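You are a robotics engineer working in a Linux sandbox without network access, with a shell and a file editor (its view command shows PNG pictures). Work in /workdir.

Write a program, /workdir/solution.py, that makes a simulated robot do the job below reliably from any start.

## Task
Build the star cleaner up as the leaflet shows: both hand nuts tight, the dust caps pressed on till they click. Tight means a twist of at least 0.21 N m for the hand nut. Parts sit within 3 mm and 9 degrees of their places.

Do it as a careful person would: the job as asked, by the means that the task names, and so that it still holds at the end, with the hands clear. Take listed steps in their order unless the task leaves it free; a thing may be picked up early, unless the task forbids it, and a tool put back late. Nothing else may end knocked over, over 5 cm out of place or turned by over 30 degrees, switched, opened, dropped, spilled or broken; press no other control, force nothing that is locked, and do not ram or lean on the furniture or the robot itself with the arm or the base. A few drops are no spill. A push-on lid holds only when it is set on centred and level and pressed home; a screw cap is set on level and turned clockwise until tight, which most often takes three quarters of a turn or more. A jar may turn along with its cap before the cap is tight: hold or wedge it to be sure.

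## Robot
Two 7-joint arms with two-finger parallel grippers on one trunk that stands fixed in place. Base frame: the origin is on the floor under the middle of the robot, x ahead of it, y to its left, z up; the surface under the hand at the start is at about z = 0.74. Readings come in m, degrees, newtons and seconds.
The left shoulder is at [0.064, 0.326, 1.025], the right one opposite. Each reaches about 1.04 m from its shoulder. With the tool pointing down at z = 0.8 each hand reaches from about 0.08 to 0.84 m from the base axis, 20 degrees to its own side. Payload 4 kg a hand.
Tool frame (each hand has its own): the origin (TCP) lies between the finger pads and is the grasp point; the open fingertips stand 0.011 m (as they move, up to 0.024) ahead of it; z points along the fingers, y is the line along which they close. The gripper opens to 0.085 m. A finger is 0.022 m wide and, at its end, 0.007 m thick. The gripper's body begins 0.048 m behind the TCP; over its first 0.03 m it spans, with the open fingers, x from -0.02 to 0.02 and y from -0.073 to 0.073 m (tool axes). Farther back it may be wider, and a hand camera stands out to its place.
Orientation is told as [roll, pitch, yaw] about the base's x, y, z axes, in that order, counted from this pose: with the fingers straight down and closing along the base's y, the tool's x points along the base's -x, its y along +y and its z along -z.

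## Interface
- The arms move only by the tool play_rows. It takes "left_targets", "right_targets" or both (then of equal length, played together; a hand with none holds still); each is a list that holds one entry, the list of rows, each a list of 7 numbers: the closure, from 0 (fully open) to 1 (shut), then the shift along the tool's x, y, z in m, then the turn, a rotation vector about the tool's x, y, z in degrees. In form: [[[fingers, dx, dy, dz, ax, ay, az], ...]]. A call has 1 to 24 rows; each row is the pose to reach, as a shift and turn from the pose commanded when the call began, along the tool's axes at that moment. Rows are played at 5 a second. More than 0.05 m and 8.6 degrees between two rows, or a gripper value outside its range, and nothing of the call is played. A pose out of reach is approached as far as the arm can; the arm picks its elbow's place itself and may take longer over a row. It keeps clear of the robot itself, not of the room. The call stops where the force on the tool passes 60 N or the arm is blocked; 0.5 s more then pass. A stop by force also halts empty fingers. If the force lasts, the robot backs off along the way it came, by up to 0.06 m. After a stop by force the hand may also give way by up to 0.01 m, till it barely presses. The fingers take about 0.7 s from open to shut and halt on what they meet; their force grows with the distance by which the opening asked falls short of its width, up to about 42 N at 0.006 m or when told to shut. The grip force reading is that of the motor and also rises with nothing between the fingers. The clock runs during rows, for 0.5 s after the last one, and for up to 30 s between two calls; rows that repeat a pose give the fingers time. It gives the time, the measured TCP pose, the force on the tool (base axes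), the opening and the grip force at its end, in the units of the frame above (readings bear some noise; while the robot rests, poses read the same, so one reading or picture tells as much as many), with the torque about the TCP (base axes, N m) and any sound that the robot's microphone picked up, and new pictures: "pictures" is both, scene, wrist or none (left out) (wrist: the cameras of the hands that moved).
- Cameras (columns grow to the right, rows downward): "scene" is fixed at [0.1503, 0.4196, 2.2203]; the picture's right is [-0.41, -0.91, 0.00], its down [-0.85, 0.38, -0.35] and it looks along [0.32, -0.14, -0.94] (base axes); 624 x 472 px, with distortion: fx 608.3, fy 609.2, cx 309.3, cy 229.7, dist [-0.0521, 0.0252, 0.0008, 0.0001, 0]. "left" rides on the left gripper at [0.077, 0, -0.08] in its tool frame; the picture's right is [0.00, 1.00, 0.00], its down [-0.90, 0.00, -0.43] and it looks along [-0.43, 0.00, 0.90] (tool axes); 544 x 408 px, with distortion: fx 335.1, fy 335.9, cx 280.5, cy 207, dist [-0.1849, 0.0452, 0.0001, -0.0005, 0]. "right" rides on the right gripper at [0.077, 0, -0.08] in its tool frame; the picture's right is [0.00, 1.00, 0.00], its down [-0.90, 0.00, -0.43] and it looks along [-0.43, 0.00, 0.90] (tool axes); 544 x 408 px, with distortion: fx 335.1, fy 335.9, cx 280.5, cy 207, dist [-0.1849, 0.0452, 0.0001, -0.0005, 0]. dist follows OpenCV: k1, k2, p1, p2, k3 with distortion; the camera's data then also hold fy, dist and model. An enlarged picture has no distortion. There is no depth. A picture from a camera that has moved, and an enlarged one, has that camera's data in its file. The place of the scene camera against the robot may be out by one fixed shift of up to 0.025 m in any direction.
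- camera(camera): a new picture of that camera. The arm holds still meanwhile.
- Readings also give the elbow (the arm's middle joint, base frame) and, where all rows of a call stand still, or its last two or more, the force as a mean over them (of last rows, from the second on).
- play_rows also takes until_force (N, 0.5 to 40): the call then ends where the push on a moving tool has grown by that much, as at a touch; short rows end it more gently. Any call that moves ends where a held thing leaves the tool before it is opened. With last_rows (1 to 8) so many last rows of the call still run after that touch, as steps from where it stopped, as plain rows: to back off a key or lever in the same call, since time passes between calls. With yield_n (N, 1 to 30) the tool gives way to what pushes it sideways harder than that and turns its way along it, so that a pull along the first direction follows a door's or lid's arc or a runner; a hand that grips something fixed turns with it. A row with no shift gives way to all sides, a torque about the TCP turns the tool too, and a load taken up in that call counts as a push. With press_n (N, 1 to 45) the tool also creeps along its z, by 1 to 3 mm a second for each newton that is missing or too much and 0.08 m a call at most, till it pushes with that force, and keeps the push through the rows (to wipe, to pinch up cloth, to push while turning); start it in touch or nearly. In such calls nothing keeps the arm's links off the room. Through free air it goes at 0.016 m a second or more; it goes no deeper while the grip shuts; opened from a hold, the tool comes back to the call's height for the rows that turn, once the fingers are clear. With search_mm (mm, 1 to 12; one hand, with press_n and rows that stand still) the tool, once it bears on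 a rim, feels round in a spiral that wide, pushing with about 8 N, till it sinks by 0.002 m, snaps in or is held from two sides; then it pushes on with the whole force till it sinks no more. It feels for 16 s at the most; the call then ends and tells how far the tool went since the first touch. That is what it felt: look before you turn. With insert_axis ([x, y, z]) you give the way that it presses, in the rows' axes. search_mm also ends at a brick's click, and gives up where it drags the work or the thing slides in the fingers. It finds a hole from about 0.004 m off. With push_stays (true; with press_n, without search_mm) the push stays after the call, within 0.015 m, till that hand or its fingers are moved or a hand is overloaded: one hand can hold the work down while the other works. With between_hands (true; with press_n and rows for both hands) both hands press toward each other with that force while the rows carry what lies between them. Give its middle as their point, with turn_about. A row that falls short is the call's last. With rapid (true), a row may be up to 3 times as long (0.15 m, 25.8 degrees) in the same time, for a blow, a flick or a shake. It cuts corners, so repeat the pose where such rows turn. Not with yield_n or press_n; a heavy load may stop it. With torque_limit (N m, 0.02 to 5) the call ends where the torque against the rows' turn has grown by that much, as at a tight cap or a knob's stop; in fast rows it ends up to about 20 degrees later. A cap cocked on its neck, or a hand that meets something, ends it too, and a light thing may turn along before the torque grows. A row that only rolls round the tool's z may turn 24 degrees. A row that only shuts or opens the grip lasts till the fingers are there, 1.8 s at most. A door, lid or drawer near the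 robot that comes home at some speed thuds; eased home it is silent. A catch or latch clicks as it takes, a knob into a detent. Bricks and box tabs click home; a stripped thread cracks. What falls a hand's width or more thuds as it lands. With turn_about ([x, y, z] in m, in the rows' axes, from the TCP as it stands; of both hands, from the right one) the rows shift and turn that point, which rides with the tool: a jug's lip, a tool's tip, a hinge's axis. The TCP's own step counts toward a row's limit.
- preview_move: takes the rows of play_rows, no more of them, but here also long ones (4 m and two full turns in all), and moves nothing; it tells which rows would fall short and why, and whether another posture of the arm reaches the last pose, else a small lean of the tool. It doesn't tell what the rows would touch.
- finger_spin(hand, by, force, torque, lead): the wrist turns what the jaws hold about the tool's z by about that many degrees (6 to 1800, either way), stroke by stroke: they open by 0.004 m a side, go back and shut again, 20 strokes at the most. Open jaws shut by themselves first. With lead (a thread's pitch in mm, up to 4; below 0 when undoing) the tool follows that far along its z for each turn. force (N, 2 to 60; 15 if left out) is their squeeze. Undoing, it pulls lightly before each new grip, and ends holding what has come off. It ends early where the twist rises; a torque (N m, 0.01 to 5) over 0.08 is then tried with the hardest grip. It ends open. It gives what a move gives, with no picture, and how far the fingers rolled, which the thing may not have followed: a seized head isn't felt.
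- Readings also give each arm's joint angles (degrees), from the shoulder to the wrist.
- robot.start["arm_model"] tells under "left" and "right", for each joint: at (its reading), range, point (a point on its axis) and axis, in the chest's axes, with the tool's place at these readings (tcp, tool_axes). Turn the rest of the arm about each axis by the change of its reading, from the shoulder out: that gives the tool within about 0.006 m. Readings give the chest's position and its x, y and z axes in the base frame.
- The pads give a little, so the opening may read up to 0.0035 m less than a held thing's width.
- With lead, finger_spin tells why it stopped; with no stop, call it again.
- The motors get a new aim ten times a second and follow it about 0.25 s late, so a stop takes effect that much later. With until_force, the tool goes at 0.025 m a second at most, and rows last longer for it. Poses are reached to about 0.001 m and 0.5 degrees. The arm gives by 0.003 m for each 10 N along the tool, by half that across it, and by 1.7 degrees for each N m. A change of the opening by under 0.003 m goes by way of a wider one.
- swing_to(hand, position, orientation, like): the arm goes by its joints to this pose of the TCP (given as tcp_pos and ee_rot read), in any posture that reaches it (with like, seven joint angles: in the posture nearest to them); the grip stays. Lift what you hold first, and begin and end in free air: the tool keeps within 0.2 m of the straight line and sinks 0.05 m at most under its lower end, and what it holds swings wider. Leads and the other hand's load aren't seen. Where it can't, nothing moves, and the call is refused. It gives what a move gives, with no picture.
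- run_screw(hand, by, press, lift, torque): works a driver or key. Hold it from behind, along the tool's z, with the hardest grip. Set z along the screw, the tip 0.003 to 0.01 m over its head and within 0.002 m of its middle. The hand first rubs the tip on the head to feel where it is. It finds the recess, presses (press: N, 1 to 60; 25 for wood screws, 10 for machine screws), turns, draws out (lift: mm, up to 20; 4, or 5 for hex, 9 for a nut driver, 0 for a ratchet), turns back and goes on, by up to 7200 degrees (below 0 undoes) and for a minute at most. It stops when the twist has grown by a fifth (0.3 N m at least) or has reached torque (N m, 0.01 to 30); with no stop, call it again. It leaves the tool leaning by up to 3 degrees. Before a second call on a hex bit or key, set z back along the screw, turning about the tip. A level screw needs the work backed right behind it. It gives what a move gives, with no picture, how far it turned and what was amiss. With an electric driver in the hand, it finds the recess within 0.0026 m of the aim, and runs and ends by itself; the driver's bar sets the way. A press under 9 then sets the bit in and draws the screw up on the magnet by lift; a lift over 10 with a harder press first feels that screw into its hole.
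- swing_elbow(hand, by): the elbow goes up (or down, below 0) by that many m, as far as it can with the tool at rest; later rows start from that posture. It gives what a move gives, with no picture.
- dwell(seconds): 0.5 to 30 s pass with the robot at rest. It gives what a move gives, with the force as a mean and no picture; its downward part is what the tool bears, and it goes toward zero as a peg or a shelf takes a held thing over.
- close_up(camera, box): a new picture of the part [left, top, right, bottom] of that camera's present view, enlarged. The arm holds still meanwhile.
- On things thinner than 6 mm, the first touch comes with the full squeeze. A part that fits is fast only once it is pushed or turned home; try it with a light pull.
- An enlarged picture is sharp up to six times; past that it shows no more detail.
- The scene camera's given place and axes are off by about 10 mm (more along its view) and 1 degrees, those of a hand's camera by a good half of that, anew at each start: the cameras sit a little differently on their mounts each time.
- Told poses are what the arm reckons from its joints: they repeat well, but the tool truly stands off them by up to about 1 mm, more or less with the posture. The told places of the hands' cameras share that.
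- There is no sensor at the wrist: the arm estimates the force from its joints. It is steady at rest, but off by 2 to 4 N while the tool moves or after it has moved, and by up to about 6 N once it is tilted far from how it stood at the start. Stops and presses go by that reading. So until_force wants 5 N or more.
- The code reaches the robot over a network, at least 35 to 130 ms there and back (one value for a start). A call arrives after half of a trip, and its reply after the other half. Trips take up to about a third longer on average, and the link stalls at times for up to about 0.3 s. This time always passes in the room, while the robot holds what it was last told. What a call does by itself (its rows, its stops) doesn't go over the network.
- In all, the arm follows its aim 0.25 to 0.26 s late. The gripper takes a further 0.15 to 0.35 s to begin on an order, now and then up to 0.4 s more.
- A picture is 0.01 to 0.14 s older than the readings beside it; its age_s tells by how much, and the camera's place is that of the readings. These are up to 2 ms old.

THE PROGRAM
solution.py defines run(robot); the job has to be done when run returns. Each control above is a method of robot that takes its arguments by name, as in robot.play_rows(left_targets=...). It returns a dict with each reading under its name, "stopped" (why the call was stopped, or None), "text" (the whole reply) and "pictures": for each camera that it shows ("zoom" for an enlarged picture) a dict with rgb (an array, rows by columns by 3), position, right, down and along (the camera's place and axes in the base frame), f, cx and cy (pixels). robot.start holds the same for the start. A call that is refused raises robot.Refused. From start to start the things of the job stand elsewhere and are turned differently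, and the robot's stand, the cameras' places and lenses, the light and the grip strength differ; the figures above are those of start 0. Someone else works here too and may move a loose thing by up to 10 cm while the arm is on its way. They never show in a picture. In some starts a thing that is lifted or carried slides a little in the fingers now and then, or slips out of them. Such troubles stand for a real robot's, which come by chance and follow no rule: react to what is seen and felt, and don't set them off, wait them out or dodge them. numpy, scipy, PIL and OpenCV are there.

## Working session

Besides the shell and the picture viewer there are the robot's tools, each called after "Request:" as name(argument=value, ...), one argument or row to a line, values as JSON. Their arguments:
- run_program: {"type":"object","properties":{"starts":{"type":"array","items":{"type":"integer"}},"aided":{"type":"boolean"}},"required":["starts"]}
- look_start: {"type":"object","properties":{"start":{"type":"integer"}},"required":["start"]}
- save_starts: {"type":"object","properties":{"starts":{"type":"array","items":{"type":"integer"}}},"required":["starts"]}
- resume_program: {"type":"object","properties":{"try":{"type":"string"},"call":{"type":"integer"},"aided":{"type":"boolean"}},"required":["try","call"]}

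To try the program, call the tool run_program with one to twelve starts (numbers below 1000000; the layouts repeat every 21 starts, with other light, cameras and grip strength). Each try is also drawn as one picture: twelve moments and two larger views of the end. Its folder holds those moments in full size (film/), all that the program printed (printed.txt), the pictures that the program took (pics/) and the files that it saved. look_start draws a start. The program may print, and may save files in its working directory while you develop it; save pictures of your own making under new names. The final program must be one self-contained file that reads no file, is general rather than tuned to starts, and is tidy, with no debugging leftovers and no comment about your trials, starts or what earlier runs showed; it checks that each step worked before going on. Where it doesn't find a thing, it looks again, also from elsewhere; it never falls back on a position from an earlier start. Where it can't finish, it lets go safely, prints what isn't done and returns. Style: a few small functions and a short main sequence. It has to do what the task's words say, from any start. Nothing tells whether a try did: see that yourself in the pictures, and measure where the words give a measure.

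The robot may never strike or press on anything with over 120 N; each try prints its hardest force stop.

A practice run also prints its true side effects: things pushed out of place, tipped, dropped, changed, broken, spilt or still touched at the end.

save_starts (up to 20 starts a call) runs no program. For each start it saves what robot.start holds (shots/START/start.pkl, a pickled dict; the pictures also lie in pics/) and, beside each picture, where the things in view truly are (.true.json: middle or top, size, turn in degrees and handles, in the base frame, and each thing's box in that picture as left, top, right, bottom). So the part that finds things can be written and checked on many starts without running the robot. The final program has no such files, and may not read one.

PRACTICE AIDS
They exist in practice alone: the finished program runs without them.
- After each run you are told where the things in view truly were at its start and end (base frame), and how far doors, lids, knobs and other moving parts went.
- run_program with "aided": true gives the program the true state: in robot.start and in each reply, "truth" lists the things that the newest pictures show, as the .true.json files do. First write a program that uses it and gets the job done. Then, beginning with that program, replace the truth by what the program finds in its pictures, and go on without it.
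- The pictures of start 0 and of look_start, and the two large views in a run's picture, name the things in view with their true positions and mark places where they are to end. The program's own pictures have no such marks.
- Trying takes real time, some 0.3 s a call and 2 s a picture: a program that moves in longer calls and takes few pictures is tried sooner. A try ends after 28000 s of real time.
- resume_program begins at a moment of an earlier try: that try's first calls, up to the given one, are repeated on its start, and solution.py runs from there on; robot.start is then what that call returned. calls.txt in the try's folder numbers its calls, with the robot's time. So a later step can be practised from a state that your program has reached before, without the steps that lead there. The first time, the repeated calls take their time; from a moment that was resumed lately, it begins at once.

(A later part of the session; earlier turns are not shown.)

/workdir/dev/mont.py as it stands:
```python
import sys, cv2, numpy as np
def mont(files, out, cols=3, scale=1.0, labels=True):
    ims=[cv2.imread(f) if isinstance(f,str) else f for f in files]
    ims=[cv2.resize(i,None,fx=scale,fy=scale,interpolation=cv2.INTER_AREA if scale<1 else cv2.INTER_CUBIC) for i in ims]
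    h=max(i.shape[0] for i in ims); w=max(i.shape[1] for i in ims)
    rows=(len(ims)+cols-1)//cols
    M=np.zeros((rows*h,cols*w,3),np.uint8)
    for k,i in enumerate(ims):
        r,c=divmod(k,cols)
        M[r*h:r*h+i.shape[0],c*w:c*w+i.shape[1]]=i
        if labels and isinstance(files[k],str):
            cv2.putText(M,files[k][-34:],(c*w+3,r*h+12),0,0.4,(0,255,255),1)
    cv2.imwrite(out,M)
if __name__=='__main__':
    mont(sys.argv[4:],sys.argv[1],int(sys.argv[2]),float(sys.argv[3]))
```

```bash
cd /workdir; cat dev/lg.sh; for s in 0 2 3 4; do echo "=== $s"; grep -v "^ *[0-9.]*   view" runs/018_start$s/log.txt | awk '/> mount .* dust cap/{f=1} f' | cut -c1-230 | head -42; done
```

```text
#!/bin/bash
# lg.sh run_start pattern-to-start-from [lines]
sed -n "/$2/,\$p" /workdir/runs/$1/log.txt | grep -v "  view" | sed -e 's/stopped in row [0-9]* (\w* hand): the force on the tool changed by as much as was asked; the commanded pose now lies on the row.s line, as far along as the tool got/FORCE/g' -e 's/ star wheel//g; s/spacer //g; s/bridge //g; s/hand nut/nut/g; s/dust cap/cap/g; s/  */ /g' | cut -c1-${4:-250} | head -${3:-60}
=== 0
1163.2 > mount  left dust cap[0.6746, 0.1128, 0.8777, 90.0139]
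1163.2 > pick  G(right dust cap[0.6761, -0.1936, 0.74, 0.0] yaw 195 lean 0 room 0.016 sc 0.0199) True
1174.7 < pick G(right dust cap[0.6774, -0.1926, 0.74, 0.0] yaw 195 lean 0 room 0.016 sc 0.0199)
1174.7 > free_place  G(right dust cap[0.6774, -0.1926, 0.74, 0.0] yaw 195 lean 0 room 0.016 sc 0.0199) left [0]
1174.7 < free_place dust cap[0.6, -0.1202, 0.74, 6.229]
1181.5 > pick  G(left dust cap[0.6, -0.1202, 0.74, 6.229] yaw 141 lean 0 room 0.016 sc 0.0200)
1200.1 < pick G(left dust cap[0.6009, -0.1213, 0.74, 0.0] yaw 135 lean 0 room 0.016 sc 0.0199)
1203.4 inhand dust cap [ 0.19 -0.09 -2.17] 0.0 0.91
1206.4 insert (0, 0, 0) [ 0.  -0.5 -0.8] [0.4, 2.1, -1.1] False
1206.4 press 7 [ 0.  -0.5  2.2] ['t: 1206.4']
1208.0   play left False {'until_force': 7} ["stopped in row 5 (left hand): the force on the tool changed by as much as was asked; the commanded pose now lies on the row's line, as far along as the tool got"] aim [0.6745 0.1125 0.
1208.0 press 9 [ 0.  -0.7 -0.6] ['t: 1208.0', 'stopped in row 5 (left hand): the force ']
1209.4   play left False {'until_force': 9} ["stopped in row 4 (left hand): the force on the tool changed by as much as was asked; the commanded pose now lies on the row's line, as far along as the tool got"] aim [0.6745 0.1119 0.
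1209.4 press 12 [ 0.  -0.8 -0.6] ['t: 1209.4', 'stopped in row 4 (left hand): the force ']
1210.8   play left False {'until_force': 12} [] aim [0.6745 0.1118 0.8994] at [0.6745 0.1118 0.8994] [-2.7, 3.2, 9.1] 0.0216 [13.9, 55.6, -16.7, 45.0, 13.9, 80.7, 64.2]
1210.8 press 16 [ 0.1 -1.  -0.9] ['t: 1210.8']
1211.7   play left False {'until_force': 16} [] aim [0.6745 0.1118 0.8994] at [0.6745 0.1118 0.8994] [-2.6, 3.6, 8.6] 0.0216 [13.9, 55.6, -16.7, 45.0, 13.9, 80.7, 64.2]
1211.7 press 22 [ 0.1 -1.  -0.9] ['t: 1211.7']
1212.6   play left False {'until_force': 22} [] aim [0.6745 0.1118 0.8994] at [0.6745 0.1118 0.8994] [-2.7, 3.3, 8.6] 0.0216 [13.9, 55.6, -16.7, 45.1, 13.9, 80.7, 64.2]
1212.6 Setback: the dust cap did not click.
1212.6 > free_place  G(left dust cap[0.6009, -0.1213, 0.74, 0.0] yaw 135 lean 0 room 0.016 sc 0.0199) left [0]
1212.6 < free_place dust cap[0.56, 0.1198, 0.74, 82.1948]
1222.3 > mount  left dust cap[0.6746, 0.1128, 0.8777, 90.0139]
1222.3 > pick  G(left dust cap[0.56, 0.1198, 0.74, 82.1948] yaw 232 lean 0 room 0.016 sc 0.0181)
1231.6 < pick G(left dust cap[0.5607, 0.1196, 0.74, 0.0] yaw 225 lean 0 room 0.016 sc 0.0183)
1237.5 inhand dust cap [-0.    0.11 -2.61] 0.0 0.95
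1240.5 insert (0, 0, 0) [-0.3  0.2 -0.3] [-0.3, 1.6, -1.5] False
1240.5 press 7 [-0.3  0.2  2.7] ['t: 1240.5']
1242.0   play left False {'until_force': 7} ["stopped in row 5 (left hand): the force on the tool changed by as much as was asked; the commanded pose now lies on the row's line, as far along as the tool got"] aim [0.6746 0.1129 0.
1242.0 press 9 [-0.2 -0.1 -1. ] ['t: 1242.0', 'stopped in row 5 (left hand): the force ']
1243.5   play left False {'until_force': 9} ["stopped in row 4 (left hand): the force on the tool changed by as much as was asked; the commanded pose now lies on the row's line, as far along as the tool got"] aim [0.6745 0.1127 0.
1243.5 press 12 [-0.3 -0.2 -1. ] ['t: 1243.5', 'stopped in row 4 (left hand): the force ']
1244.9   play left False {'until_force': 12} [] aim [0.6744 0.1126 0.8999] at [0.6744 0.1126 0.8999] [-2.0, 2.0, 7.6] 0.0216 [13.7, 55.1, -16.7, 45.9, 13.9, 79.9, 64.1]
1244.9 press 16 [-0.2 -0.3 -1.2] ['t: 1244.9']
1245.8   play left False {'until_force': 16} [] aim [0.6744 0.1126 0.8999] at [0.6744 0.1126 0.8999] [-2.2, 2.0, 7.7] 0.0216 [13.7, 55.1, -16.7, 45.9, 13.9, 79.9, 64.1]
1245.8 press 22 [-0.2 -0.4 -1.2] ['t: 1245.8']
1246.7   play left False {'until_force': 22} [] aim [0.6744 0.1126 0.8999] at [0.6744 0.1126 0.8999] [-1.9, 1.7, 7.3] 0.0216 [13.7, 55.1, -16.7, 45.9, 13.9, 79.9, 64.1]
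1246.7 Setback: the dust cap did not click.
1246.7 > free_place  G(left dust cap[0.5607, 0.1196, 0.74, 0.0] yaw 225 lean 0 room 0.016 sc 0.0183) left [0]
1246.7 < free_place dust cap[0.56, 0.1198, 0.74, -7.8052]
1256.4 > mount  left dust cap[0.6746, 0.1128, 0.8777, 90.0139]
1256.4 > pick  G(left dust cap[0.56, 0.1198, 0.74, -7.8052] yaw 232 lean 0 room 0.016 sc 0.0181)
=== 2
1091.3 > mount  left dust cap[0.6733, 0.0129, 0.8772, 90.1343]
1091.3 > pick  G(right dust cap[0.7094, -0.3415, 0.74, 0.0] yaw 180 lean 0 room 0.016 sc 0.0200) True
1102.8 < pick G(right dust cap[0.709, -0.3421, 0.74, 0.0] yaw 180 lean 0 room 0.016 sc 0.0200)
1102.8 > free_place  G(right dust cap[0.709, -0.3421, 0.74, 0.0] yaw 180 lean 0 room 0.016 sc 0.0200) left [0]
1102.8 < free_place dust cap[0.54, -0.1789, 0.74, 17.4684]
1110.2 > pick  G(left dust cap[0.54, -0.1789, 0.74, 17.4684] yaw 137 lean 0 room 0.016 sc 0.0199)
1128.4 < pick G(left dust cap[0.5386, -0.1809, 0.74, 0.0] yaw 135 lean 0 room 0.016 sc 0.0200)
1131.3 inhand dust cap [ 0.88  0.19 -2.78] 0.0 0.9
1134.4 insert (0, 0, 0) [ 0.4 -0.4  0.3] [-0.5, 0.7, -0.5] False
1134.4 press 7 [ 0.4 -0.4  3.3] ['t: 1134.4']
1135.9   play left False {'until_force': 7} ["stopped in row 5 (left hand): the force on the tool changed by as much as was asked; the commanded pose now lies on the row's line, as far along as the tool got"] aim [0.6735 0.0119 0.
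1135.9 press 9 [ 0.3 -0.5 -0.5] ['t: 1135.9', 'stopped in row 5 (left hand): the force ']
1137.4   play left False {'until_force': 9} ["stopped in row 4 (left hand): the force on the tool changed by as much as was asked; the commanded pose now lies on the row's line, as far along as the tool got"] aim [0.6737 0.0115 0.
1137.4 press 12 [ 0.2 -0.5 -0.5] ['t: 1137.4', 'stopped in row 4 (left hand): the force ']
1139.0   play left False {'until_force': 12} ['heard: snap', "stopped in row 4 (left hand): the force on the tool changed by as much as was asked; the commanded pose now lies on the row's line, as far along as the tool got"] aim [
1139.0 press 16 [-0.3 -0.6 -1.5] ['t: 1139.0', 'heard: snap', 'stopped in row 4 (left hand): the force ']
1142.9 seated dust cap [-0.1 -0.8 -1.4] 0.0 1.0
1142.9 > mount  right dust cap[0.6741, -0.0518, 0.878, 89.9398]
1142.9 > pick  G(right dust cap[0.7761, -0.5026, 0.74, 0.0] yaw 165 lean 3 room 0.016 sc 0.0192) True
1160.9 < pick G(right dust cap[0.7777, -0.5036, 0.74, 0.0] yaw 165 lean 3 room 0.016 sc 0.0192)
1160.9 > free_place  G(right dust cap[0.7777, -0.5036, 0.74, 0.0] yaw 165 lean 3 room 0.016 sc 0.0192) right [0]
1160.9 < free_place dust cap[0.74, -0.4789, 0.74, 2.645]
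1167.4 > pick  G(right dust cap[0.74, -0.4789, 0.74, 2.645] yaw 168 lean 0 room 0.016 sc 0.0200)
1176.0 < pick G(right dust cap[0.7404, -0.4783, 0.74, 0.0] yaw 165 lean 0 room 0.016 sc 0.0199)
1180.3 inhand dust cap [-0.19  0.43 -2.33] 0.0 0.97
1183.3 insert (0, 0, 0) [0.3 0.2 0. ] [-0.4, 1.1, 0.0] False
1183.3 press 7 [0.3 0.2 3. ] ['t: 1183.3']
1184.9   play right False {'until_force': 7} ["stopped in row 5 (right hand): the force on the tool changed by as much as was asked; the commanded pose now lies on the row's line, as far along as the tool got"] aim [ 0.6738 -0.052
1184.9 press 9 [ 0.1  0.4 -0.8] ['t: 1184.9', 'stopped in row 5 (right hand): the force']
1186.3   play right False {'until_force': 9} [] aim [ 0.6738 -0.0516  0.8999] at [ 0.6738 -0.0516  0.8999] [-1.3, 0.5, 8.7] 0.022 [21.3, 59.4, -11.0, 35.7, 9.4, 85.2, 62.3]
1186.3 press 12 [ 0.4  0.6 -1.1] ['t: 1186.3']
1187.2   play right False {'until_force': 12} [] aim [ 0.6738 -0.0516  0.8999] at [ 0.6738 -0.0516  0.8999] [-1.7, 0.9, 8.6] 0.022 [21.3, 59.4, -11.0, 35.7, 9.4, 85.1, 62.3]
1187.2 press 16 [ 0.5  0.7 -1.1] ['t: 1187.2']
1188.2   play right False {'until_force': 16} [] aim [ 0.6738 -0.0516  0.8999] at [ 0.6738 -0.0516  0.8999] [-1.5, 0.8, 8.3] 0.022 [21.3, 59.4, -11.0, 35.7, 9.4, 85.1, 62.3]
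1188.2 press 22 [ 0.5  0.7 -1.1] ['t: 1188.2']
1189.1   play right False {'until_force': 22} [] aim [ 0.6738 -0.0516  0.8999] at [ 0.6738 -0.0516  0.8999] [-1.4, 1.0, 8.3] 0.022 [21.3, 59.4, -11.0, 35.7, 9.4, 85.1, 62.3]
1189.1 Setback: the dust cap did not click.
1189.1 > free_place  G(right dust cap[0.7404, -0.4783, 0.74, 0.0] yaw 165 lean 0 room 0.016 sc 0.0199) right [0]
1189.1 < free_place dust cap[0.56, -0.0389, 0.74, 135.2039]
1196.2 > mount  right dust cap[0.6741, -0.0518, 0.878, 89.9398]
1196.2 > pick  G(right dust cap[0.56, -0.0389, 0.74, 135.2039] yaw 315 lean 0 room 0.016 sc 0.0174)
1205.1 < pick G(right dust cap[0.5606, -0.0392, 0.74, 0.0] yaw 315 lean 0 room 0.016 sc 0.0174)
=== 3
1201.0 > mount  right dust cap[0.6752, -0.0375, 0.8783, 89.8796]
1201.0 > pick  G(right dust cap[0.6908, -0.4829, 0.74, 0.0] yaw 165 lean 0 room 0.016 sc 0.0200)
1213.3 < pick G(right dust cap[0.6901, -0.4831, 0.74, 0.0] yaw 165 lean 0 room 0.016 sc 0.0200)
1217.7 inhand dust cap [ 4.35  1.13 -3.43] 0.0 0.88
1220.7 insert (0, 0, 0) [-0.3 -0.3 -0.6] [0.5, -1.2, 1.6] False
1220.7 press 7 [-0.3 -0.3  2.4] ['t: 1220.7']
1222.4   play right False {'until_force': 7} ["stopped in row 5 (right hand): the force on the tool changed by as much as was asked; the commanded pose now lies on the row's line, as far along as the tool got"] aim [ 0.6739 -0.033
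1222.4 press 9 [ 0.4 -0.1 -2.2] ['t: 1222.4', 'stopped in row 5 (right hand): the force']
1223.6   play right False {'until_force': 9} [] aim [ 0.6744 -0.0333  0.9013] at [ 0.6744 -0.0333  0.9013] [-1.9, -2.2, 9.1] 0.0216 [22.3, 61.8, -15.0, 31.1, 13.4, 87.9, 60.3]
1223.6 press 12 [ 0.5 -0.  -2.4] ['t: 1223.6']
1224.6   play right False {'until_force': 12} [] aim [ 0.6744 -0.0333  0.9013] at [ 0.6744 -0.0333  0.9013] [-1.9, -2.1, 8.9] 0.0216 [22.3, 61.8, -15.0, 31.1, 13.4, 87.9, 60.3]
1224.6 press 16 [ 0.5 -0.  -2.4] ['t: 1224.6']
1225.6   play right False {'until_force': 16} [] aim [ 0.6744 -0.0333  0.9013] at [ 0.6744 -0.0333  0.9013] [-1.8, -2.1, 8.8] 0.0216 [22.3, 61.8, -15.0, 31.1, 13.4, 87.9, 60.3]
1225.6 press 22 [ 0.6 -0.1 -2.4] ['t: 1225.6']
1226.6   play right False {'until_force': 22} [] aim [ 0.6744 -0.0333  0.9013] at [ 0.6744 -0.0333  0.9013] [-1.8, -2.0, 8.9] 0.0216 [22.3, 61.8, -15.0, 31.1, 13.4, 87.9, 60.3]
1226.6 Setback: the dust cap did not click.
1226.6 > free_place  G(right dust cap[0.6901, -0.4831, 0.74, 0.0] yaw 165 lean 0 room 0.016 sc 0.0200) right [0]
1226.6 < free_place dust cap[0.56, -0.0308, 0.74, 135.8978]
1234.3 > mount  right dust cap[0.6752, -0.0375, 0.8783, 89.8796]
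1234.3 > pick  G(right dust cap[0.6304, -0.267, 0.74, 0.0] yaw 180 lean 0 room 0.016 sc 0.0198)
1246.5 < pick G(right dust cap[0.6291, -0.2633, 0.74, 0.0] yaw 180 lean 0 room 0.016 sc 0.0198)
1250.6 inhand dust cap [ 4.12  0.87 -4.5 ] 0.0 0.88
1253.5 insert (0, 0, 0) [-0.1 -0.4  0. ] [-1.1, -1.9, 1.1] False
1253.5 press 7 [-0.1 -0.4  3. ] ['t: 1253.5']
1255.2   play right False {'until_force': 7} ["stopped in row 5 (right hand): the force on the tool changed by as much as was asked; the commanded pose now lies on the row's line, as far along as the tool got"] aim [ 0.6743 -0.033
1255.2 press 9 [ 0.1 -0.4 -3. ] ['t: 1255.2', 'stopped in row 5 (right hand): the force']
1256.5   play right False {'until_force': 9} [] aim [ 0.6744 -0.0338  0.9024] at [ 0.6744 -0.0338  0.9024] [-2.6, -1.5, 8.0] 0.0216 [23.0, 61.4, -11.0, 31.3, 9.7, 87.6, 61.5]
1256.5 press 12 [ 0.1 -0.4 -3.2] ['t: 1256.5']
1257.5   play right False {'until_force': 12} [] aim [ 0.6744 -0.0338  0.9024] at [ 0.6744 -0.0338  0.9024] [-2.5, -1.6, 8.0] 0.0216 [23.0, 61.4, -11.0, 31.4, 9.7, 87.6, 61.5]
1257.5 press 16 [ 0.1 -0.5 -3.2] ['t: 1257.5']
1258.5   play right False {'until_force': 16} [] aim [ 0.6744 -0.0338  0.9024] at [ 0.6744 -0.0338  0.9024] [-2.5, -1.6, 7.9] 0.0216 [23.0, 61.4, -11.0, 31.4, 9.7, 87.6, 61.5]
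1258.5 press 22 [ 0.2 -0.5 -3.2] ['t: 1258.5']
1259.5   play right False {'until_force': 22} [] aim [ 0.6744 -0.0338  0.9024] at [ 0.6744 -0.0338  0.9024] [-2.6, -1.7, 8.0] 0.0216 [23.0, 61.4, -11.0, 31.4, 9.7, 87.6, 61.5]
1259.5 Setback: the dust cap did not click.
1259.5 > free_place  G(right dust cap[0.6291, -0.2633, 0.74, 0.0] yaw 180 lean 0 room 0.016 sc 0.0198) right [0]
1259.5 < free_place dust cap[0.56, -0.0908, 0.74, 115.5681]
1266.9 > mount  right dust cap[0.6752, -0.0375, 0.8783, 89.8796]
1266.9 > pick  G(right dust cap[0.56, -0.0308, 0.74, 135.8978] yaw 226 lean 0 room 0.016 sc 0.0196)
1278.0 < pick G(right dust cap[0.5596, -0.0299, 0.74, 0.0] yaw 225 lean 0 room 0.016 sc 0.0196)
1280.6 inhand dust cap [ 2.82  1.17 -3.95] 0.0 0.95
1283.5 insert (0, 0, 0) [-0.2 -0.3 -0.4] [0.7, -1.1, 1.6] False
1283.5 press 7 [-0.2 -0.3  2.6] ['t: 1283.5']
=== 4
1099.1 > mount  left dust cap[0.6738, 0.1123, 0.8783, 89.9907]
1099.1 > pick  G(right dust cap[0.7343, -0.2694, 0.74, 0.0] yaw 180 lean 0 room 0.016 sc 0.0199) True
1110.7 < pick G(right dust cap[0.7341, -0.2681, 0.74, 0.0] yaw 180 lean 0 room 0.016 sc 0.0199)
1110.7 > free_place  G(right dust cap[0.7341, -0.2681, 0.74, 0.0] yaw 180 lean 0 room 0.016 sc 0.0199) left [0]
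1110.7 < free_place dust cap[0.6, -0.1205, 0.74, 21.2069]
1118.1 > pick  G(left dust cap[0.6, -0.1205, 0.74, 21.2069] yaw 141 lean 0 room 0.016 sc 0.0200)
1136.7 < pick G(left dust cap[0.6015, -0.122, 0.74, 0.0] yaw 135 lean 0 room 0.016 sc 0.0199)
1140.0 inhand dust cap [ 0.37  0.06 -1.83] 0.0 0.92
1143.0 insert (0, 0, 0) [-0.2 -0.5  0.2] [-0.6, 0.6, -0.5] False
1143.0 press 7 [-0.2 -0.5  3.2] ['t: 1143.0']
1144.7   play left False {'until_force': 7} ["stopped in row 5 (left hand): the force on the tool changed by as much as was asked; the commanded pose now lies on the row's line, as far along as the tool got"] aim [0.6738 0.1118 0.
1144.7 press 9 [ 0.2 -0.4 -1. ] ['t: 1144.7', 'stopped in row 5 (left hand): the force ']
1146.2   play left False {'until_force': 9} ["stopped in row 4 (left hand): the force on the tool changed by as much as was asked; the commanded pose now lies on the row's line, as far along as the tool got"] aim [0.674  0.1115 0.
1146.2 press 12 [ 0.1 -0.4 -1. ] ['t: 1146.2', 'stopped in row 4 (left hand): the force ']
1147.5   play left False {'until_force': 12} [] aim [0.6739 0.1115 0.8997] at [0.6739 0.1115 0.8997] [-2.2, 2.3, 9.4] 0.0216 [13.8, 55.0, -16.8, 46.2, 14.3, 79.7, 64.1]
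1147.5 press 16 [ 0.2 -0.4 -1.3] ['t: 1147.5']
1148.5   play left False {'until_force': 16} [] aim [0.6739 0.1115 0.8997] at [0.6739 0.1115 0.8997] [-2.0, 2.2, 9.2] 0.0216 [13.8, 55.0, -16.8, 46.2, 14.3, 79.7, 64.1]
1148.5 press 22 [ 0.2 -0.4 -1.3] ['t: 1148.5']
1149.5   play left False {'until_force': 22} [] aim [0.6739 0.1115 0.8997] at [0.6739 0.1115 0.8997] [-1.8, 2.2, 9.2] 0.0216 [13.8, 55.0, -16.8, 46.2, 14.3, 79.7, 64.1]
1149.5 Setback: the dust cap did not click.
1149.5 > free_place  G(left dust cap[0.6015, -0.122, 0.74, 0.0] yaw 135 lean 0 room 0.016 sc 0.0199) left [0]
1149.5 < free_place dust cap[0.56, 0.1195, 0.74, 82.1716]
1159.3 > mount  left dust cap[0.6738, 0.1123, 0.8783, 89.9907]
1159.3 > pick  G(left dust cap[0.56, 0.1195, 0.74, 82.1716] yaw 232 lean 0 room 0.016 sc 0.0181)
1168.9 < pick G(left dust cap[0.56, 0.1209, 0.74, 0.0] yaw 225 lean 0 room 0.016 sc 0.0183)
1174.8 inhand dust cap [ 0.51 -0.35 -2.72] 0.0 0.95
1177.6 insert (0, 0, 0) [-0.1 -0.2 -0.2] [0.1, 1.4, -1.2] False
1177.6 press 7 [-0.1 -0.2  2.8] ['t: 1177.6']
1179.3   play left False {'until_force': 7} ["stopped in row 5 (left hand): the force on the tool changed by as much as was asked; the commanded pose now lies on the row's line, as far along as the tool got"] aim [0.6734 0.1117 0.
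1179.3 press 9 [ 0.6 -0.4 -1.4] ['t: 1179.3', 'stopped in row 5 (left hand): the force ']
1180.8   play left False {'until_force': 9} ["stopped in row 4 (left hand): the force on the tool changed by as much as was asked; the commanded pose now lies on the row's line, as far along as the tool got"] aim [0.674  0.1114 0.
1180.8 press 12 [ 0.6 -0.4 -1.4] ['t: 1180.8', 'stopped in row 4 (left hand): the force ']
1182.1   play left False {'until_force': 12} [] aim [0.674  0.1114 0.9006] at [0.674  0.1114 0.9006] [-3.4, 0.8, 8.3] 0.0216 [13.9, 55.4, -16.8, 45.2, 14.1, 80.6, 64.1]
1182.1 press 16 [ 0.7 -0.5 -1.6] ['t: 1182.1']
1183.1   play left False {'until_force': 16} [] aim [0.674  0.1114 0.9006] at [0.674  0.1114 0.9006] [-3.3, 0.9, 8.4] 0.0216 [13.9, 55.4, -16.8, 45.2, 14.1, 80.6, 64.1]
1183.1 press 22 [ 0.7 -0.5 -1.6] ['t: 1183.1']
1184.0   play left False {'until_force': 22} [] aim [0.674  0.1114 0.9006] at [0.674  0.1114 0.9006] [-3.4, 1.2, 8.5] 0.0216 [13.9, 55.4, -16.8, 45.2, 14.1, 80.6, 64.1]
1184.0 Setback: the dust cap did not click.
1184.0 > free_place  G(left dust cap[0.56, 0.1209, 0.74, 0.0] yaw 225 lean 0 room 0.016 sc 0.0183) left [0]
1184.0 < free_place dust cap[0.56, 0.1195, 0.74, -7.8284]
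1193.7 > mount  left dust cap[0.6738, 0.1123, 0.8783, 89.9907]
1193.7 > pick  G(left dust cap[0.56, 0.1195, 0.74, -7.8284] yaw 232 lean 0 room 0.016 sc 0.0181)
```

```bash
cd /workdir && for s in 0 2 3 4 6 7 8 10; do echo "=== $s"; awk '/> mount .* dust cap/{exit} 1' runs/018_start$s/log.txt | grep -E "Setback|slip|left the|thud|heard|rake" | cut -c1-200; done; grep -h "snap" runs/018_start*/log.txt | grep play | sed -e 's/stopped in row.*got/FORCE/' | cut -c1-220
```

```text
=== 0
 447.5   play left False {} ['stopped in row 10 (left hand): the held thing left the tool; the commanded pose is now the measured one'] aim [0.6746 0.0468 0.9266] at [ 0.6134 -0.0324  0.9387] [0.6, 3.
 447.5 Setback: the blue star wheel slipped out of the fingers.
=== 2
=== 3
 197.3 Setback: the fingers did not close on the spacer ring.
 400.2   play right False {} ['stopped in row 11 (right hand): the held thing left the tool; the commanded pose is now the measured one'] aim [ 0.675  -0.1035  0.9266] at [ 0.6972 -0.2269  0.9372] [-0
 400.2 Setback: the blue star wheel slipped out of the fingers.
 528.6 Setback: the spacer ring slipped out of the fingers.
 529.4   play right False {} ['stopped in row 1 (right hand): the held thing left the tool; the commanded pose is now the measured one'] aim [ 0.6842 -0.2742  1.045 ] at [ 0.7578 -0.2707  0.8035] [-0.
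 529.4 Setback: the right arm did not get through.
=== 4
 409.4   play left False {} ['stopped in row 2 (left hand): the held thing left the tool; the commanded pose is now the measured one'] aim [0.8924 0.3737 0.7652] at [0.8953 0.373  0.7777] [-3.3, -0.8,
 413.2 Setback: the fingers did not close on the orange star wheel.
 431.9 Setback: the fingers did not close on the orange star wheel.
=== 6
=== 7
 277.7 Setback: the fingers did not close on the spacer ring.
=== 8
=== 10
1346.7   play left False {'until_force': 12} ['heard: snap', "FORCE"] aim [0.6745 0.1111 0.8991] at [0.6741 0.1111 0.9055] [-2.2, 3.3, -0.8] 0.0221 [13.9, 55.5, -16.7, 45.3, 14.0, 80.5, 64.3]
1139.0   play left False {'until_force': 12} ['heard: snap', "FORCE"] aim [0.6736 0.0115 0.8995] at [0.6731 0.0114 0.906 ] [-0.9, 0.2, 0.4] 0.0216 [24.5, 63.4, -14.1, 27.4, 12.7, 89.4, 59.3]
1213.8   play right False {'until_force': 9} ['heard: snap', "FORCE"] aim [ 0.6737 -0.0523  0.8995] at [ 0.6738 -0.0518  0.9057] [2.4, 4.1, -1.5] 0.0216 [20.9, 59.1, -12.6, 36.6, 11.0, 84.5, 61.6]
```

```bash
cd /workdir && for s in 3 0; do echo "=== $s"; grep -E "^ *[0-9.]+ (inhand|base)" runs/018_start$s/log.txt | cut -c1-400 | head -24; done; grep -h "seated" runs/018_start*/log.txt | awk '{print $2,$3,$4,$NF}' | sed 's/\[.* / /' | sort | awk '{k=$2" "$3; n[k]++; if(!(k in m)||$NF<m[k])m[k]=$NF} END{for(k in n)print k,n[k],m[k]}'; grep -h "twist \[" runs/018_start*/log.txt | cut -c1-130
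```

```text
=== 3
 180.9 base [ 0.6754 -0.0708  0.74   -0.0926] leaflet [ 0.8217 -0.1008  0.74   -1.2593] [(array([ 0.6742, -0.0698,  0.7391,  0.0602]), array([ 0.0014, -0.    ,  0.0079, -0.002 ,  0.01  ,  0.0025])), (array([ 0.6751, -0.0705,  0.7403, -0.1204]), array([-0.0042,  0.0006, -0.01  ,  0.011 , -0.0011,  0.003 ]))]
 235.5 inhand orange star wheel [ 1.34  0.8  -1.39] 0.17 0.97
 261.9 inhand spacer ring [ 1.34  0.89 -0.72] 0.0 0.88
 289.8 inhand blue star wheel [ 1.48  0.89 -1.11] -0.17 0.96
 317.9 inhand spacer ring [ 1.53  0.85 -0.38] 0.0 0.98
 344.7 inhand orange star wheel [ 1.16  0.76 -1.28] -0.03 0.97
 372.2 inhand spacer ring [ 2.13  0.91 -0.95] 0.0 0.91
 418.9 inhand blue star wheel [ 1.53  0.83 -2.33] -0.1 0.94
 444.6 inhand spacer ring [ 1.44  0.93 -0.39] 0.0 0.95
 503.9 inhand orange star wheel [ 1.11  0.87 -0.5 ] 0.0 0.97
 577.6 inhand spacer ring [ 0.97  1.   -0.11] 0.0 0.87
 604.2 inhand blue star wheel [ 1.71  1.   -2.11] -0.24 0.95
 665.5 inhand spacer ring [ 1.39  1.06 -0.11] 0.0 0.98
 722.8 inhand bridge bar [1.2  1.07 0.28] -0.07 1.0
 753.2 inhand hand nut [ 0.   -0.17 -0.56] -0.7 0.86
 994.8 inhand hand nut [ 2.45  0.85 -0.5 ] -0.6 0.92
1217.7 inhand dust cap [ 4.35  1.13 -3.43] 0.0 0.88
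1250.6 inhand dust cap [ 4.12  0.87 -4.5 ] 0.0 0.88
1280.6 inhand dust cap [ 2.82  1.17 -3.95] 0.0 0.95
1310.9 inhand dust cap [ 2.55  0.89 -3.9 ] 0.0 0.93
1341.9 inhand dust cap [ 2.22  0.85 -3.56] 0.0 0.97
1372.6 inhand dust cap [ 2.5   1.09 -3.18] 0.0 0.95
1403.2 inhand dust cap [ 2.22  1.13 -3.11] 0.0 0.95
1433.1 inhand dust cap [ 2.82  0.94 -3.61] 0.0 0.97
=== 0
 177.7 base [0.6751 0.0798 0.74   0.    ] leaflet [ 0.8245  0.107   0.74   -1.1667] [(array([0.6746, 0.0798, 0.7397, 0.0139]), array([-0.0005,  0.005 , -0.0021,  0.0038, -0.0032, -0.0046])), (array([0.6734, 0.0797, 0.7397, 0.125 ]), array([ 0.0027, -0.0031, -0.0012,  0.0052, -0.0022, -0.0059]))]
 223.6 inhand orange star wheel [-0.09  0.13 -1.  ] -0.03 0.95
 249.8 inhand spacer ring [ 0.6  -0.04 -0.72] 0.0 0.91
 307.6 inhand blue star wheel [ 0.14 -0.02 -2.06] 0.0 0.96
 334.5 inhand spacer ring [ 0.46 -0.11 -0.78] 0.0 0.79
 362.8 inhand orange star wheel [ 0.05  0.02 -6.39] 0.14 0.93
 388.9 inhand spacer ring [ 0.79 -0.02 -0.61] 0.0 0.86
 480.7 inhand blue star wheel [ 0.56 -0.02 -2.  ] 0.0 0.95
 507.4 inhand spacer ring [ 1.06 -0.26 -1.28] 0.0 0.82
 533.5 inhand orange star wheel [-0.05 -0.17 -0.78] -0.1 0.95
 557.8 inhand spacer ring [ 0.    0.07 -0.67] 0.0 0.93
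 617.0 inhand blue star wheel [ 0.32  0.   -1.72] 0.1 0.93
 673.1 inhand spacer ring [ 0.46  0.15 -1.05] 0.0 0.8
 718.2 inhand bridge bar [ 1.02 -0.2  -3.84] -0.05 0.85
 739.8 inhand hand nut [-1.57  0.06  0.05] 0.2 0.86
 964.5 inhand hand nut [-0.05 -0.69  0.28] -0.1 0.89
1203.4 inhand dust cap [ 0.19 -0.09 -2.17] 0.0 0.91
1237.5 inhand dust cap [-0.    0.11 -2.61] 0.0 0.95
1271.6 inhand dust cap [ 0.37  0.11 -3.67] 0.0 0.93
1305.2 inhand dust cap [ 0.05 -0.06 -2.5 ] 0.0 0.95
1339.1 inhand dust cap [ 0.93  0.13 -1.83] 0.0 0.86
1396.9 inhand dust cap [ 1.34  0.07 -3.22] 0.0 0.91
1430.9 inhand dust cap [ 1.11  0.15 -2.34] 0.0 0.93
1464.7 inhand dust cap [ 0.79 -0.02 -2.78] 0.0 0.91
dust cap 3 1.0
bridge bar 8 0.68
blue star 24 0.8
spacer ring 50 0.74
hand nut 32 0.92
orange star 24 0.81
 941.6 twist [-0.06, 0.15, 0.09] 0.0292 0.6 stopped in row 3 (left hand): the torque grew by the amount asked; the commanded pose 
1160.3 twist [0.48, -0.11, -0.19] 0.0292 0.7 stopped in row 3 (right hand): the torque grew by the amount asked; the commanded pos
 842.1 twist [-0.03, 0.29, -0.08] 0.0292 1.0 stopped in row 3 (left hand): the torque grew by the amount asked; the commanded pose
1090.8 twist [-0.08, -0.4, 0.29] 0.0292 0.9 stopped in row 3 (right hand): the torque grew by the amount asked; the commanded pose
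 853.6 twist [-0.09, -0.57, -0.08] 0.0293 1.1 stopped in row 3 (left hand): the torque grew by the amount asked; the commanded pos
1088.3 twist [-0.14, -0.25, -0.06] 0.0293 1.1 stopped in row 3 (right hand): the torque grew by the amount asked; the commanded po
 954.4 twist [-0.23, -0.08, -0.14] 0.0291 0.7 stopped in row 3 (left hand): the torque grew by the amount asked; the commanded pos
1198.0 twist [0.0, 0.53, -0.22] 0.0291 0.7 stopped in row 3 (right hand): the torque grew by the amount asked; the commanded pose 
 860.3 twist [0.05, -0.51, -0.3] 0.0292 1.4 stopped in row 4 (left hand): the torque grew by the amount asked; the commanded pose 
1096.0 twist [-0.23, -0.6, 0.13] 0.0292 1.0 stopped in row 3 (right hand): the torque grew by the amount asked; the commanded pose
 832.4 twist [-0.16, 0.05, -0.17] 0.0291 0.7 stopped in row 3 (right hand): the torque grew by the amount asked; the commanded pos
1047.0 twist [0.06, 0.15, -0.31] 0.0291 0.9 stopped in row 4 (right hand): the torque grew by the amount asked; the commanded pose
 951.8 twist [-0.33, 0.27, -0.26] 0.0293 0.9 stopped in row 3 (left hand): the torque grew by the amount asked; the commanded pose
1178.3 twist [0.03, -0.37, -0.14] 0.0293 0.9 stopped in row 4 (right hand): the torque grew by the amount asked; the commanded pos
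 825.9 twist [-0.16, 0.29, 0.07] 0.0293 1.4 stopped in row 4 (left hand): the torque grew by the amount asked; the commanded pose 
1063.9 twist [-0.23, 0.12, 0.03] 0.0293 0.4 stopped in row 3 (right hand): the torque grew by the amount asked; the commanded pose
```

```bash
cd /workdir && f(){ awk -v a=$2 -v b=$3 '$1+0>=a && $1+0<=b' runs/018_start$1/log.txt | sed -e 's/stopped in row [0-9]* (\w* hand): the force on the tool changed by as much as was asked; the commanded pose now lies on the row.s line, as far along as the tool got/FORCE/g' -e 's/ star wheel//g; s/spacer //g; s/bridge //g; s/hand nut/nut/g; s/dust cap/cap/g; s/  */ /g; s/the commanded pose is now the measured one//' | cut -c1-250; }; f 0 425 482; echo; f 3 380 420; echo; f 3 515 580; echo; f 4 390 475
```

```text
 425.9 > pick G(left blue[0.5, -0.1802, 0.74, 18.7974] yaw 139 lean 0 room 0.016 sc 0.0198)
 436.9 view 49 look_again left [ 0.5 -0.18 0.842] [ -0. 0. 139.] [45.5, 61.5, -11.7, 43.2, 10.8, 75.9, -12.6]
 445.1 < pick G(left blue[0.5007, -0.1803, 0.74, 19.0324] yaw 139 lean 0 room 0.016 sc 0.0198)
 447.5 play left False {} ['stopped in row 10 (left hand): the held thing left the tool; '] aim [0.6746 0.0468 0.9266] at [ 0.6134 -0.0324 0.9387] [0.6, 3.4, -0.9] 0.0115 [27.6, 56.4, -19.8, 37.7, 16.6, 87.1, 32.5]
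 447.5 Setback: the blue slipped out of the fingers.
 457.4 view 50 overlook right [ 0.552 -0.05 1.045] [ 0. 25. -150.] [7.2, 22.2, -32.2, 88.3, 18.6, 48.7, -14.7]
 457.4 > mount left blue[0.6746, 0.0468, 0.8217, 90.0139]
 457.4 > pick G(left blue[0.4837, -0.0786, 0.74, 29.0526] yaw 149 lean 0 room 0.016 sc 0.0197)
 469.7 view 51 look_again left [ 0.484 -0.078 0.842] [ 0. -0. 149.] [37.3, 49.2, -12.7, 70.4, 10.6, 61.5, -20.0]
 477.8 < pick G(left blue[0.4847, -0.0783, 0.74, 29.1332] yaw 149 lean 0 room 0.016 sc 0.0197)
 480.7 view 52 check_grasp left [0.675 0.046 0.927] [ 0. 0. 90.] [19.1, 61.3, -24.9, 30.1, 21.6, 90.9, 58.8]
 480.7 inhand blue [ 0.56 -0.02 -2. ] 0.0 0.95

 384.2 view 48 look_down right [ 0.675 -0.103 0.948] [ -0. 0. -90.] [7.3, 61.2, -52.5, 36.9, 44.1, 93.8, 54.1]
 384.2 seated ring [ 0.4 -0.1 0. ] 0.0 0.8
 384.2 > mount right blue[0.675, -0.1035, 0.8223, 89.8796]
 384.2 > pick G(right blue[0.7194, -0.3536, 0.74, -24.0792] yaw 156 lean 0 room 0.016 sc 0.0194)
 389.3 view 49 look_again right [ 0.72 -0.354 0.844] [ 0. 0. 156.] [-13.6, 62.6, -35.0, 47.8, 31.8, 76.5, -36.6]
 397.5 < pick G(right blue[0.7195, -0.3528, 0.74, -24.1707] yaw 156 lean 0 room 0.016 sc 0.0194)
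 400.2 play right False {} ['stopped in row 11 (right hand): the held thing left the tool; '] aim [ 0.675 -0.1035 0.9266] at [ 0.6972 -0.2269 0.9372] [-0.3, 0.5, 1.2] 0.0 [-4.4, 58.1, -45.0, 43.2, 36.7, 88.4, 9.2]
 400.2 Setback: the blue slipped out of the fingers.
 402.4 view 50 overlook right [ 0.631 -0.233 1.045] [ 0. 25. -171.] [-21.3, 27.9, -48.6, 85.6, 31.9, 52.8, -24.4]
 402.4 > mount right blue[0.675, -0.1035, 0.8223, 89.8796]
 402.4 > pick G(right blue[0.7095, -0.2946, 0.74, 2.6545] yaw 183 lean 0 room 0.016 sc 0.0200)
 407.1 view 51 look_again right [ 0.709 -0.294 0.843] [ -0. 0. -178.] [-10.0, 61.7, -37.1, 51.1, 33.1, 75.4, -16.6]
 415.2 < pick G(right blue[0.7093, -0.2947, 0.74, 2.6332] yaw 183 lean 0 room 0.016 sc 0.0200)
 418.9 view 52 check_grasp right [ 0.674 -0.103 0.926] [ 0. -0. -90.] [6.7, 61.4, -50.7, 40.5, 43.0, 90.2, 52.7]
 418.9 inhand blue [ 1.53 0.83 -2.33] -0.1 0.94

 519.0 view 61 look_again right [ 0.789 -0.159 0.849] [ 0. 9. -165.] [5.7, 70.9, -39.6, 27.7, 38.6, 78.3, -8.0]
 526.5 < pick G(right ring[0.7919, -0.1584, 0.74, 0.0] yaw 195 lean 9 room 0.016 sc 0.0177)
 526.5 > free_place G(right ring[0.7919, -0.1584, 0.74, 0.0] yaw 195 lean 9 room 0.016 sc 0.0177) right [0]
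 526.5 < free_place ring[0.76, -0.2708, 0.74, -10.1645]
 528.6 Setback: the ring slipped out of the fingers.
 529.4 play right False {} ['stopped in row 1 (right hand): the held thing left the tool; '] aim [ 0.6842 -0.2742 1.045 ] at [ 0.7578 -0.2707 0.8035] [-0.1, 0.2, 1.0] 0.0 [-9.0, 65.3, -38.8, 52.9, 40.0, 63.2, -19.1]
 529.4 Setback: the right arm did not get through.
 529.4 > mount right ring[0.675, -0.1035, 0.8363, 89.8796]
 529.4 > pick G(left ring[0.7076, 0.1031, 0.74, 0.0] yaw 240 lean 0 room 0.016 sc 0.0180) True
 539.5 view 62 look_again left [0.706 0.102 0.847] [ -0. -0. -120.] [22.3, 63.3, 10.6, 37.5, -9.7, 79.9, -75.3]
 547.2 < pick G(left ring[0.7066, 0.1041, 0.74, 0.0] yaw 240 lean 0 room 0.016 sc 0.0180)
 547.2 > free_place G(left ring[0.7066, 0.1041, 0.74, 0.0] yaw 240 lean 0 room 0.016 sc 0.0180) right [0]
 547.2 < free_place ring[0.58, 0.1292, 0.74, -81.1125]
 555.6 > pick G(right ring[0.58, 0.1292, 0.74, -81.1125] yaw 219 lean 0 room 0.016 sc 0.0199)
 567.1 view 63 look_again right [0.581 0.129 0.848] [ 0. 0. -141.] [32.0, 70.1, -44.5, 31.6, 41.3, 86.3, -14.8]
 574.3 < pick G(right ring[0.5814, 0.1286, 0.74, 0.0] yaw 225 lean 0 room 0.016 sc 0.0199)
 577.6 view 64 check_grasp right [ 0.674 -0.104 0.931] [ 0. 0. -90.] [5.8, 62.1, -55.0, 40.2, 46.4, 91.5, 52.2]
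 577.6 inhand ring [ 0.97 1. -0.11] 0.0 0.87

 394.3 insert (0, 0, 0) [0.2 0. 0.2] [0.9, -0.4, 0.8] False
 398.7 view 52 look_down left [0.674 0.113 0.947] [-0. 0. 90.] [12.4, 55.0, -23.3, 40.0, 19.0, 87.4, 62.7]
 398.7 seated ring [ 0.2 -0.8 1. ] 0.0 0.86
 398.7 > mount left orange[0.6738, 0.1123, 0.8363, 89.9907]
 398.7 > pick G(left orange[0.8977, 0.3736, 0.74, -3.6095] yaw 176 lean 21 room 0.016 sc 0.0146) True
 403.2 view 53 look_again left [0.892 0.374 0.843] [ 0. 21. 176.] [-5.3, 75.9, -10.9, 13.9, 8.1, 69.3, 6.6]
 409.4 play left False {} ['stopped in row 2 (left hand): the held thing left the tool; '] aim [0.8924 0.3737 0.7652] at [0.8953 0.373 0.7777] [-3.3, -0.8, 3.9] 0.0309 [-5.5, 78.4, -10.3, 20.5, 8.2, 59.7, 6.6]
 413.2 play left False {} [] aim [0.8923 0.3738 0.8152] at [0.8912 0.3735 0.8082] [-0.7, -1.6, -0.1] 0.0743 [-5.5, 77.0, -10.5, 17.7, 7.8, 64.7, 6.9]
 413.2 Setback: the fingers did not close on the orange.
 416.8 view 54 overlook left [0.685 0.372 1.046] [ 0. 25. -176.] [-9.5, 27.5, -9.0, 76.0, 5.9, 52.3, -3.8]
 416.8 > mount left orange[0.6738, 0.1123, 0.8363, 89.9907]
 416.8 > pick G(left orange[0.8944, 0.3731, 0.74, -3.718] yaw 176 lean 21 room 0.016 sc 0.0146) True
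 421.7 view 55 look_again left [0.889 0.374 0.846] [ 0. 21. 177.] [-5.1, 75.7, -8.9, 13.6, 6.0, 70.2, 6.8]
 428.1 play left False {} [] aim [0.8887 0.3739 0.7652] at [0.8926 0.3751 0.7776] [-0.8, 0.6, 8.5] 0.0309 [-5.6, 77.6, -8.6, 22.1, 6.1, 58.9, 6.8]
 431.9 play left False {} [] aim [0.8887 0.3738 0.8152] at [0.8848 0.3728 0.8017] [-0.7, -1.7, 0.2] 0.0739 [-5.6, 75.6, -8.8, 21.9, 5.9, 62.4, 7.2]
 431.9 Setback: the fingers did not close on the orange.
 436.1 view 56 overlook left [0.685 0.372 1.046] [ 0. 25. -176.] [-8.2, 27.4, -6.9, 75.9, 4.4, 52.3, -3.0]
 436.1 > mount left orange[0.6738, 0.1123, 0.8363, 89.9907]
 436.1 > pick G(left orange[0.8915, 0.3746, 0.74, -3.8412] yaw 176 lean 21 room 0.016 sc 0.0146) True
 440.1 view 57 look_again left [0.886 0.374 0.846] [ 0. 21. 176.] [-5.3, 73.6, -7.4, 18.6, 4.5, 67.2, 7.3]
 447.9 < pick G(left orange[0.8916, 0.375, 0.74, -3.702] yaw 176 lean 21 room 0.016 sc 0.0146)
 447.9 > free_place G(left orange[0.8916, 0.375, 0.74, -3.702] yaw 176 lean 21 room 0.016 sc 0.0146) left [0]
 447.9 < free_place orange[0.64, 0.4795, 0.74, 14.4564]
 456.1 > pick G(left orange[0.64, 0.4795, 0.74, 14.4564] yaw 194 lean 0 room 0.016 sc 0.0200)
 458.1 view 58 look_again left [0.64 0.48 0.843] [ 0. -0. -165.] [-16.5, 49.9, -3.9, 67.4, 3.3, 62.9, -2.1]
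 465.9 < pick G(left orange[0.6397, 0.4796, 0.74, 14.4119] yaw 194 lean 0 room 0.016 sc 0.0200)
 470.0 view 59 check_grasp left [0.672 0.112 0.926] [-0. -0. 90.] [11.5, 55.6, -25.4, 43.2, 21.1, 84.2, 61.6]
 470.0 inhand orange [ 0.42 -0.17 -0.72] -0.03 0.95
```

```bash
cd /workdir && cat dev/show.py dev/off.py dev/sub.py; python3 dev/show.py 018_start0 2 1 49 50; ls runs/018_start0 | grep -v view
```

```text
import sys; sys.path.insert(0,'dev')
from off import *
# show.py run cols scale n1 n2 ...
d=glob.glob(f'/workdir/runs/{sys.argv[1]}')[0]
mont([label(np.ascontiguousarray(pickle.load(open(d+'/view%03d.pkl'%int(n),'rb'))['picture']['rgb'][...,::-1]),n) for n in sys.argv[4:]],'dev/m1.png',int(sys.argv[2]),float(sys.argv[3]))
"""offline helpers: load the program's parts and recorded views"""
import glob, pickle, sys, json, re, numpy as np, cv2, types
sys.path.insert(0,'/workdir/dev')
from mont import mont
np.set_printoptions(precision=4,suppress=True,linewidth=170)
S=types.ModuleType('S'); sys.modules['S']=S
exec(compile(''.join(open(f).read() for f in sorted(glob.glob('/workdir/src/*.py'))),'solution','exec'),S.__dict__)
class FakeRobot:
    def __init__(s): s.start=pickle.load(open('/workdir/shots/1/start.pkl','rb'))
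def load(run):
    d=glob.glob(f'/workdir/runs/{run}')[0]; r=FakeRobot()
    arms={n:S.Arm(r,n,s) for n,s in (('left',1),('right',-1))}; V=[]
    for f in sorted(glob.glob(d+'/view*.pkl')):
        p=pickle.load(open(f,'rb')); a=arms[p['arm']]
        v=S.View(a,p['picture']); v.tool=p['tool']; v.width=p['width']; v.rec=p; V.append(v)
    return arms,V
def bgr(v): return np.ascontiguousarray(v.picture['rgb'][...,::-1])
def truth(s):
    T={}
    for c in ('scene','left','right'):
        for t in json.load(open(f'/workdir/shots/{s}/pics/000_{c}.true.json'))['things']: T[(t['name'],tuple(t['centre']))]=t
    return list(T.values())
def draw(im,v,edges,p,col=(0,255,255),scale=1):
    for u in v.project(S.placed(edges[:,:3],np.array(p,float))[0]):
        cv2.circle(im,tuple(int(round(c*16)) for c in (u+0.5)*scale-0.5),8,col,-1,cv2.LINE_AA,4)
def calibrated(s):
    arms,V=load(f'014_start{s}'); C={**pickle.load(open('/workdir/dev/cal0.pkl','rb')),**pickle.load(open('/workdir/dev/cal6.pkl','rb'))}
    for n,a in arms.items(): a.camera_error=C[s,n]
    return arms,V
YB={0:0.08,1:-0.02,2:-0.02,3:-0.07,4:0.08,5:0.28,6:-0.12,7:-0.07,8:-0.02,9:-0.07,10:-0.07}
def views(run):
    """recorded views, each with the camera error that held at the end of the set-up"""
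    arms,V=load(run)
    for v in V:
        v.arm.camera_error=v.rec['error']
        if v.rec.get('base') is not None: v.arm.base=v.rec['base']
    return arms,V
def label(im,t): cv2.putText(im,str(t),(5,20),0,0.6,(0,255,255),2); return im
def sub(p,a,b):
    p='/workdir/src/'+p; s=open(p).read(); assert s.count(a)==1,(p,s.count(a),a); open(p,'w').write(s.replace(a,b))
def cut(p,a,b,new):
    """replace from the text a up to (not including) the text b"""
    p='/workdir/src/'+p; s=open(p).read(); i=s.index(a); j=s.index(b,i+1) if b else len(s); open(p,'w').write(s[:i]+new+s[j:])
calls.txt
film
film.png
log.txt
pics
printed.txt
solution.py
```

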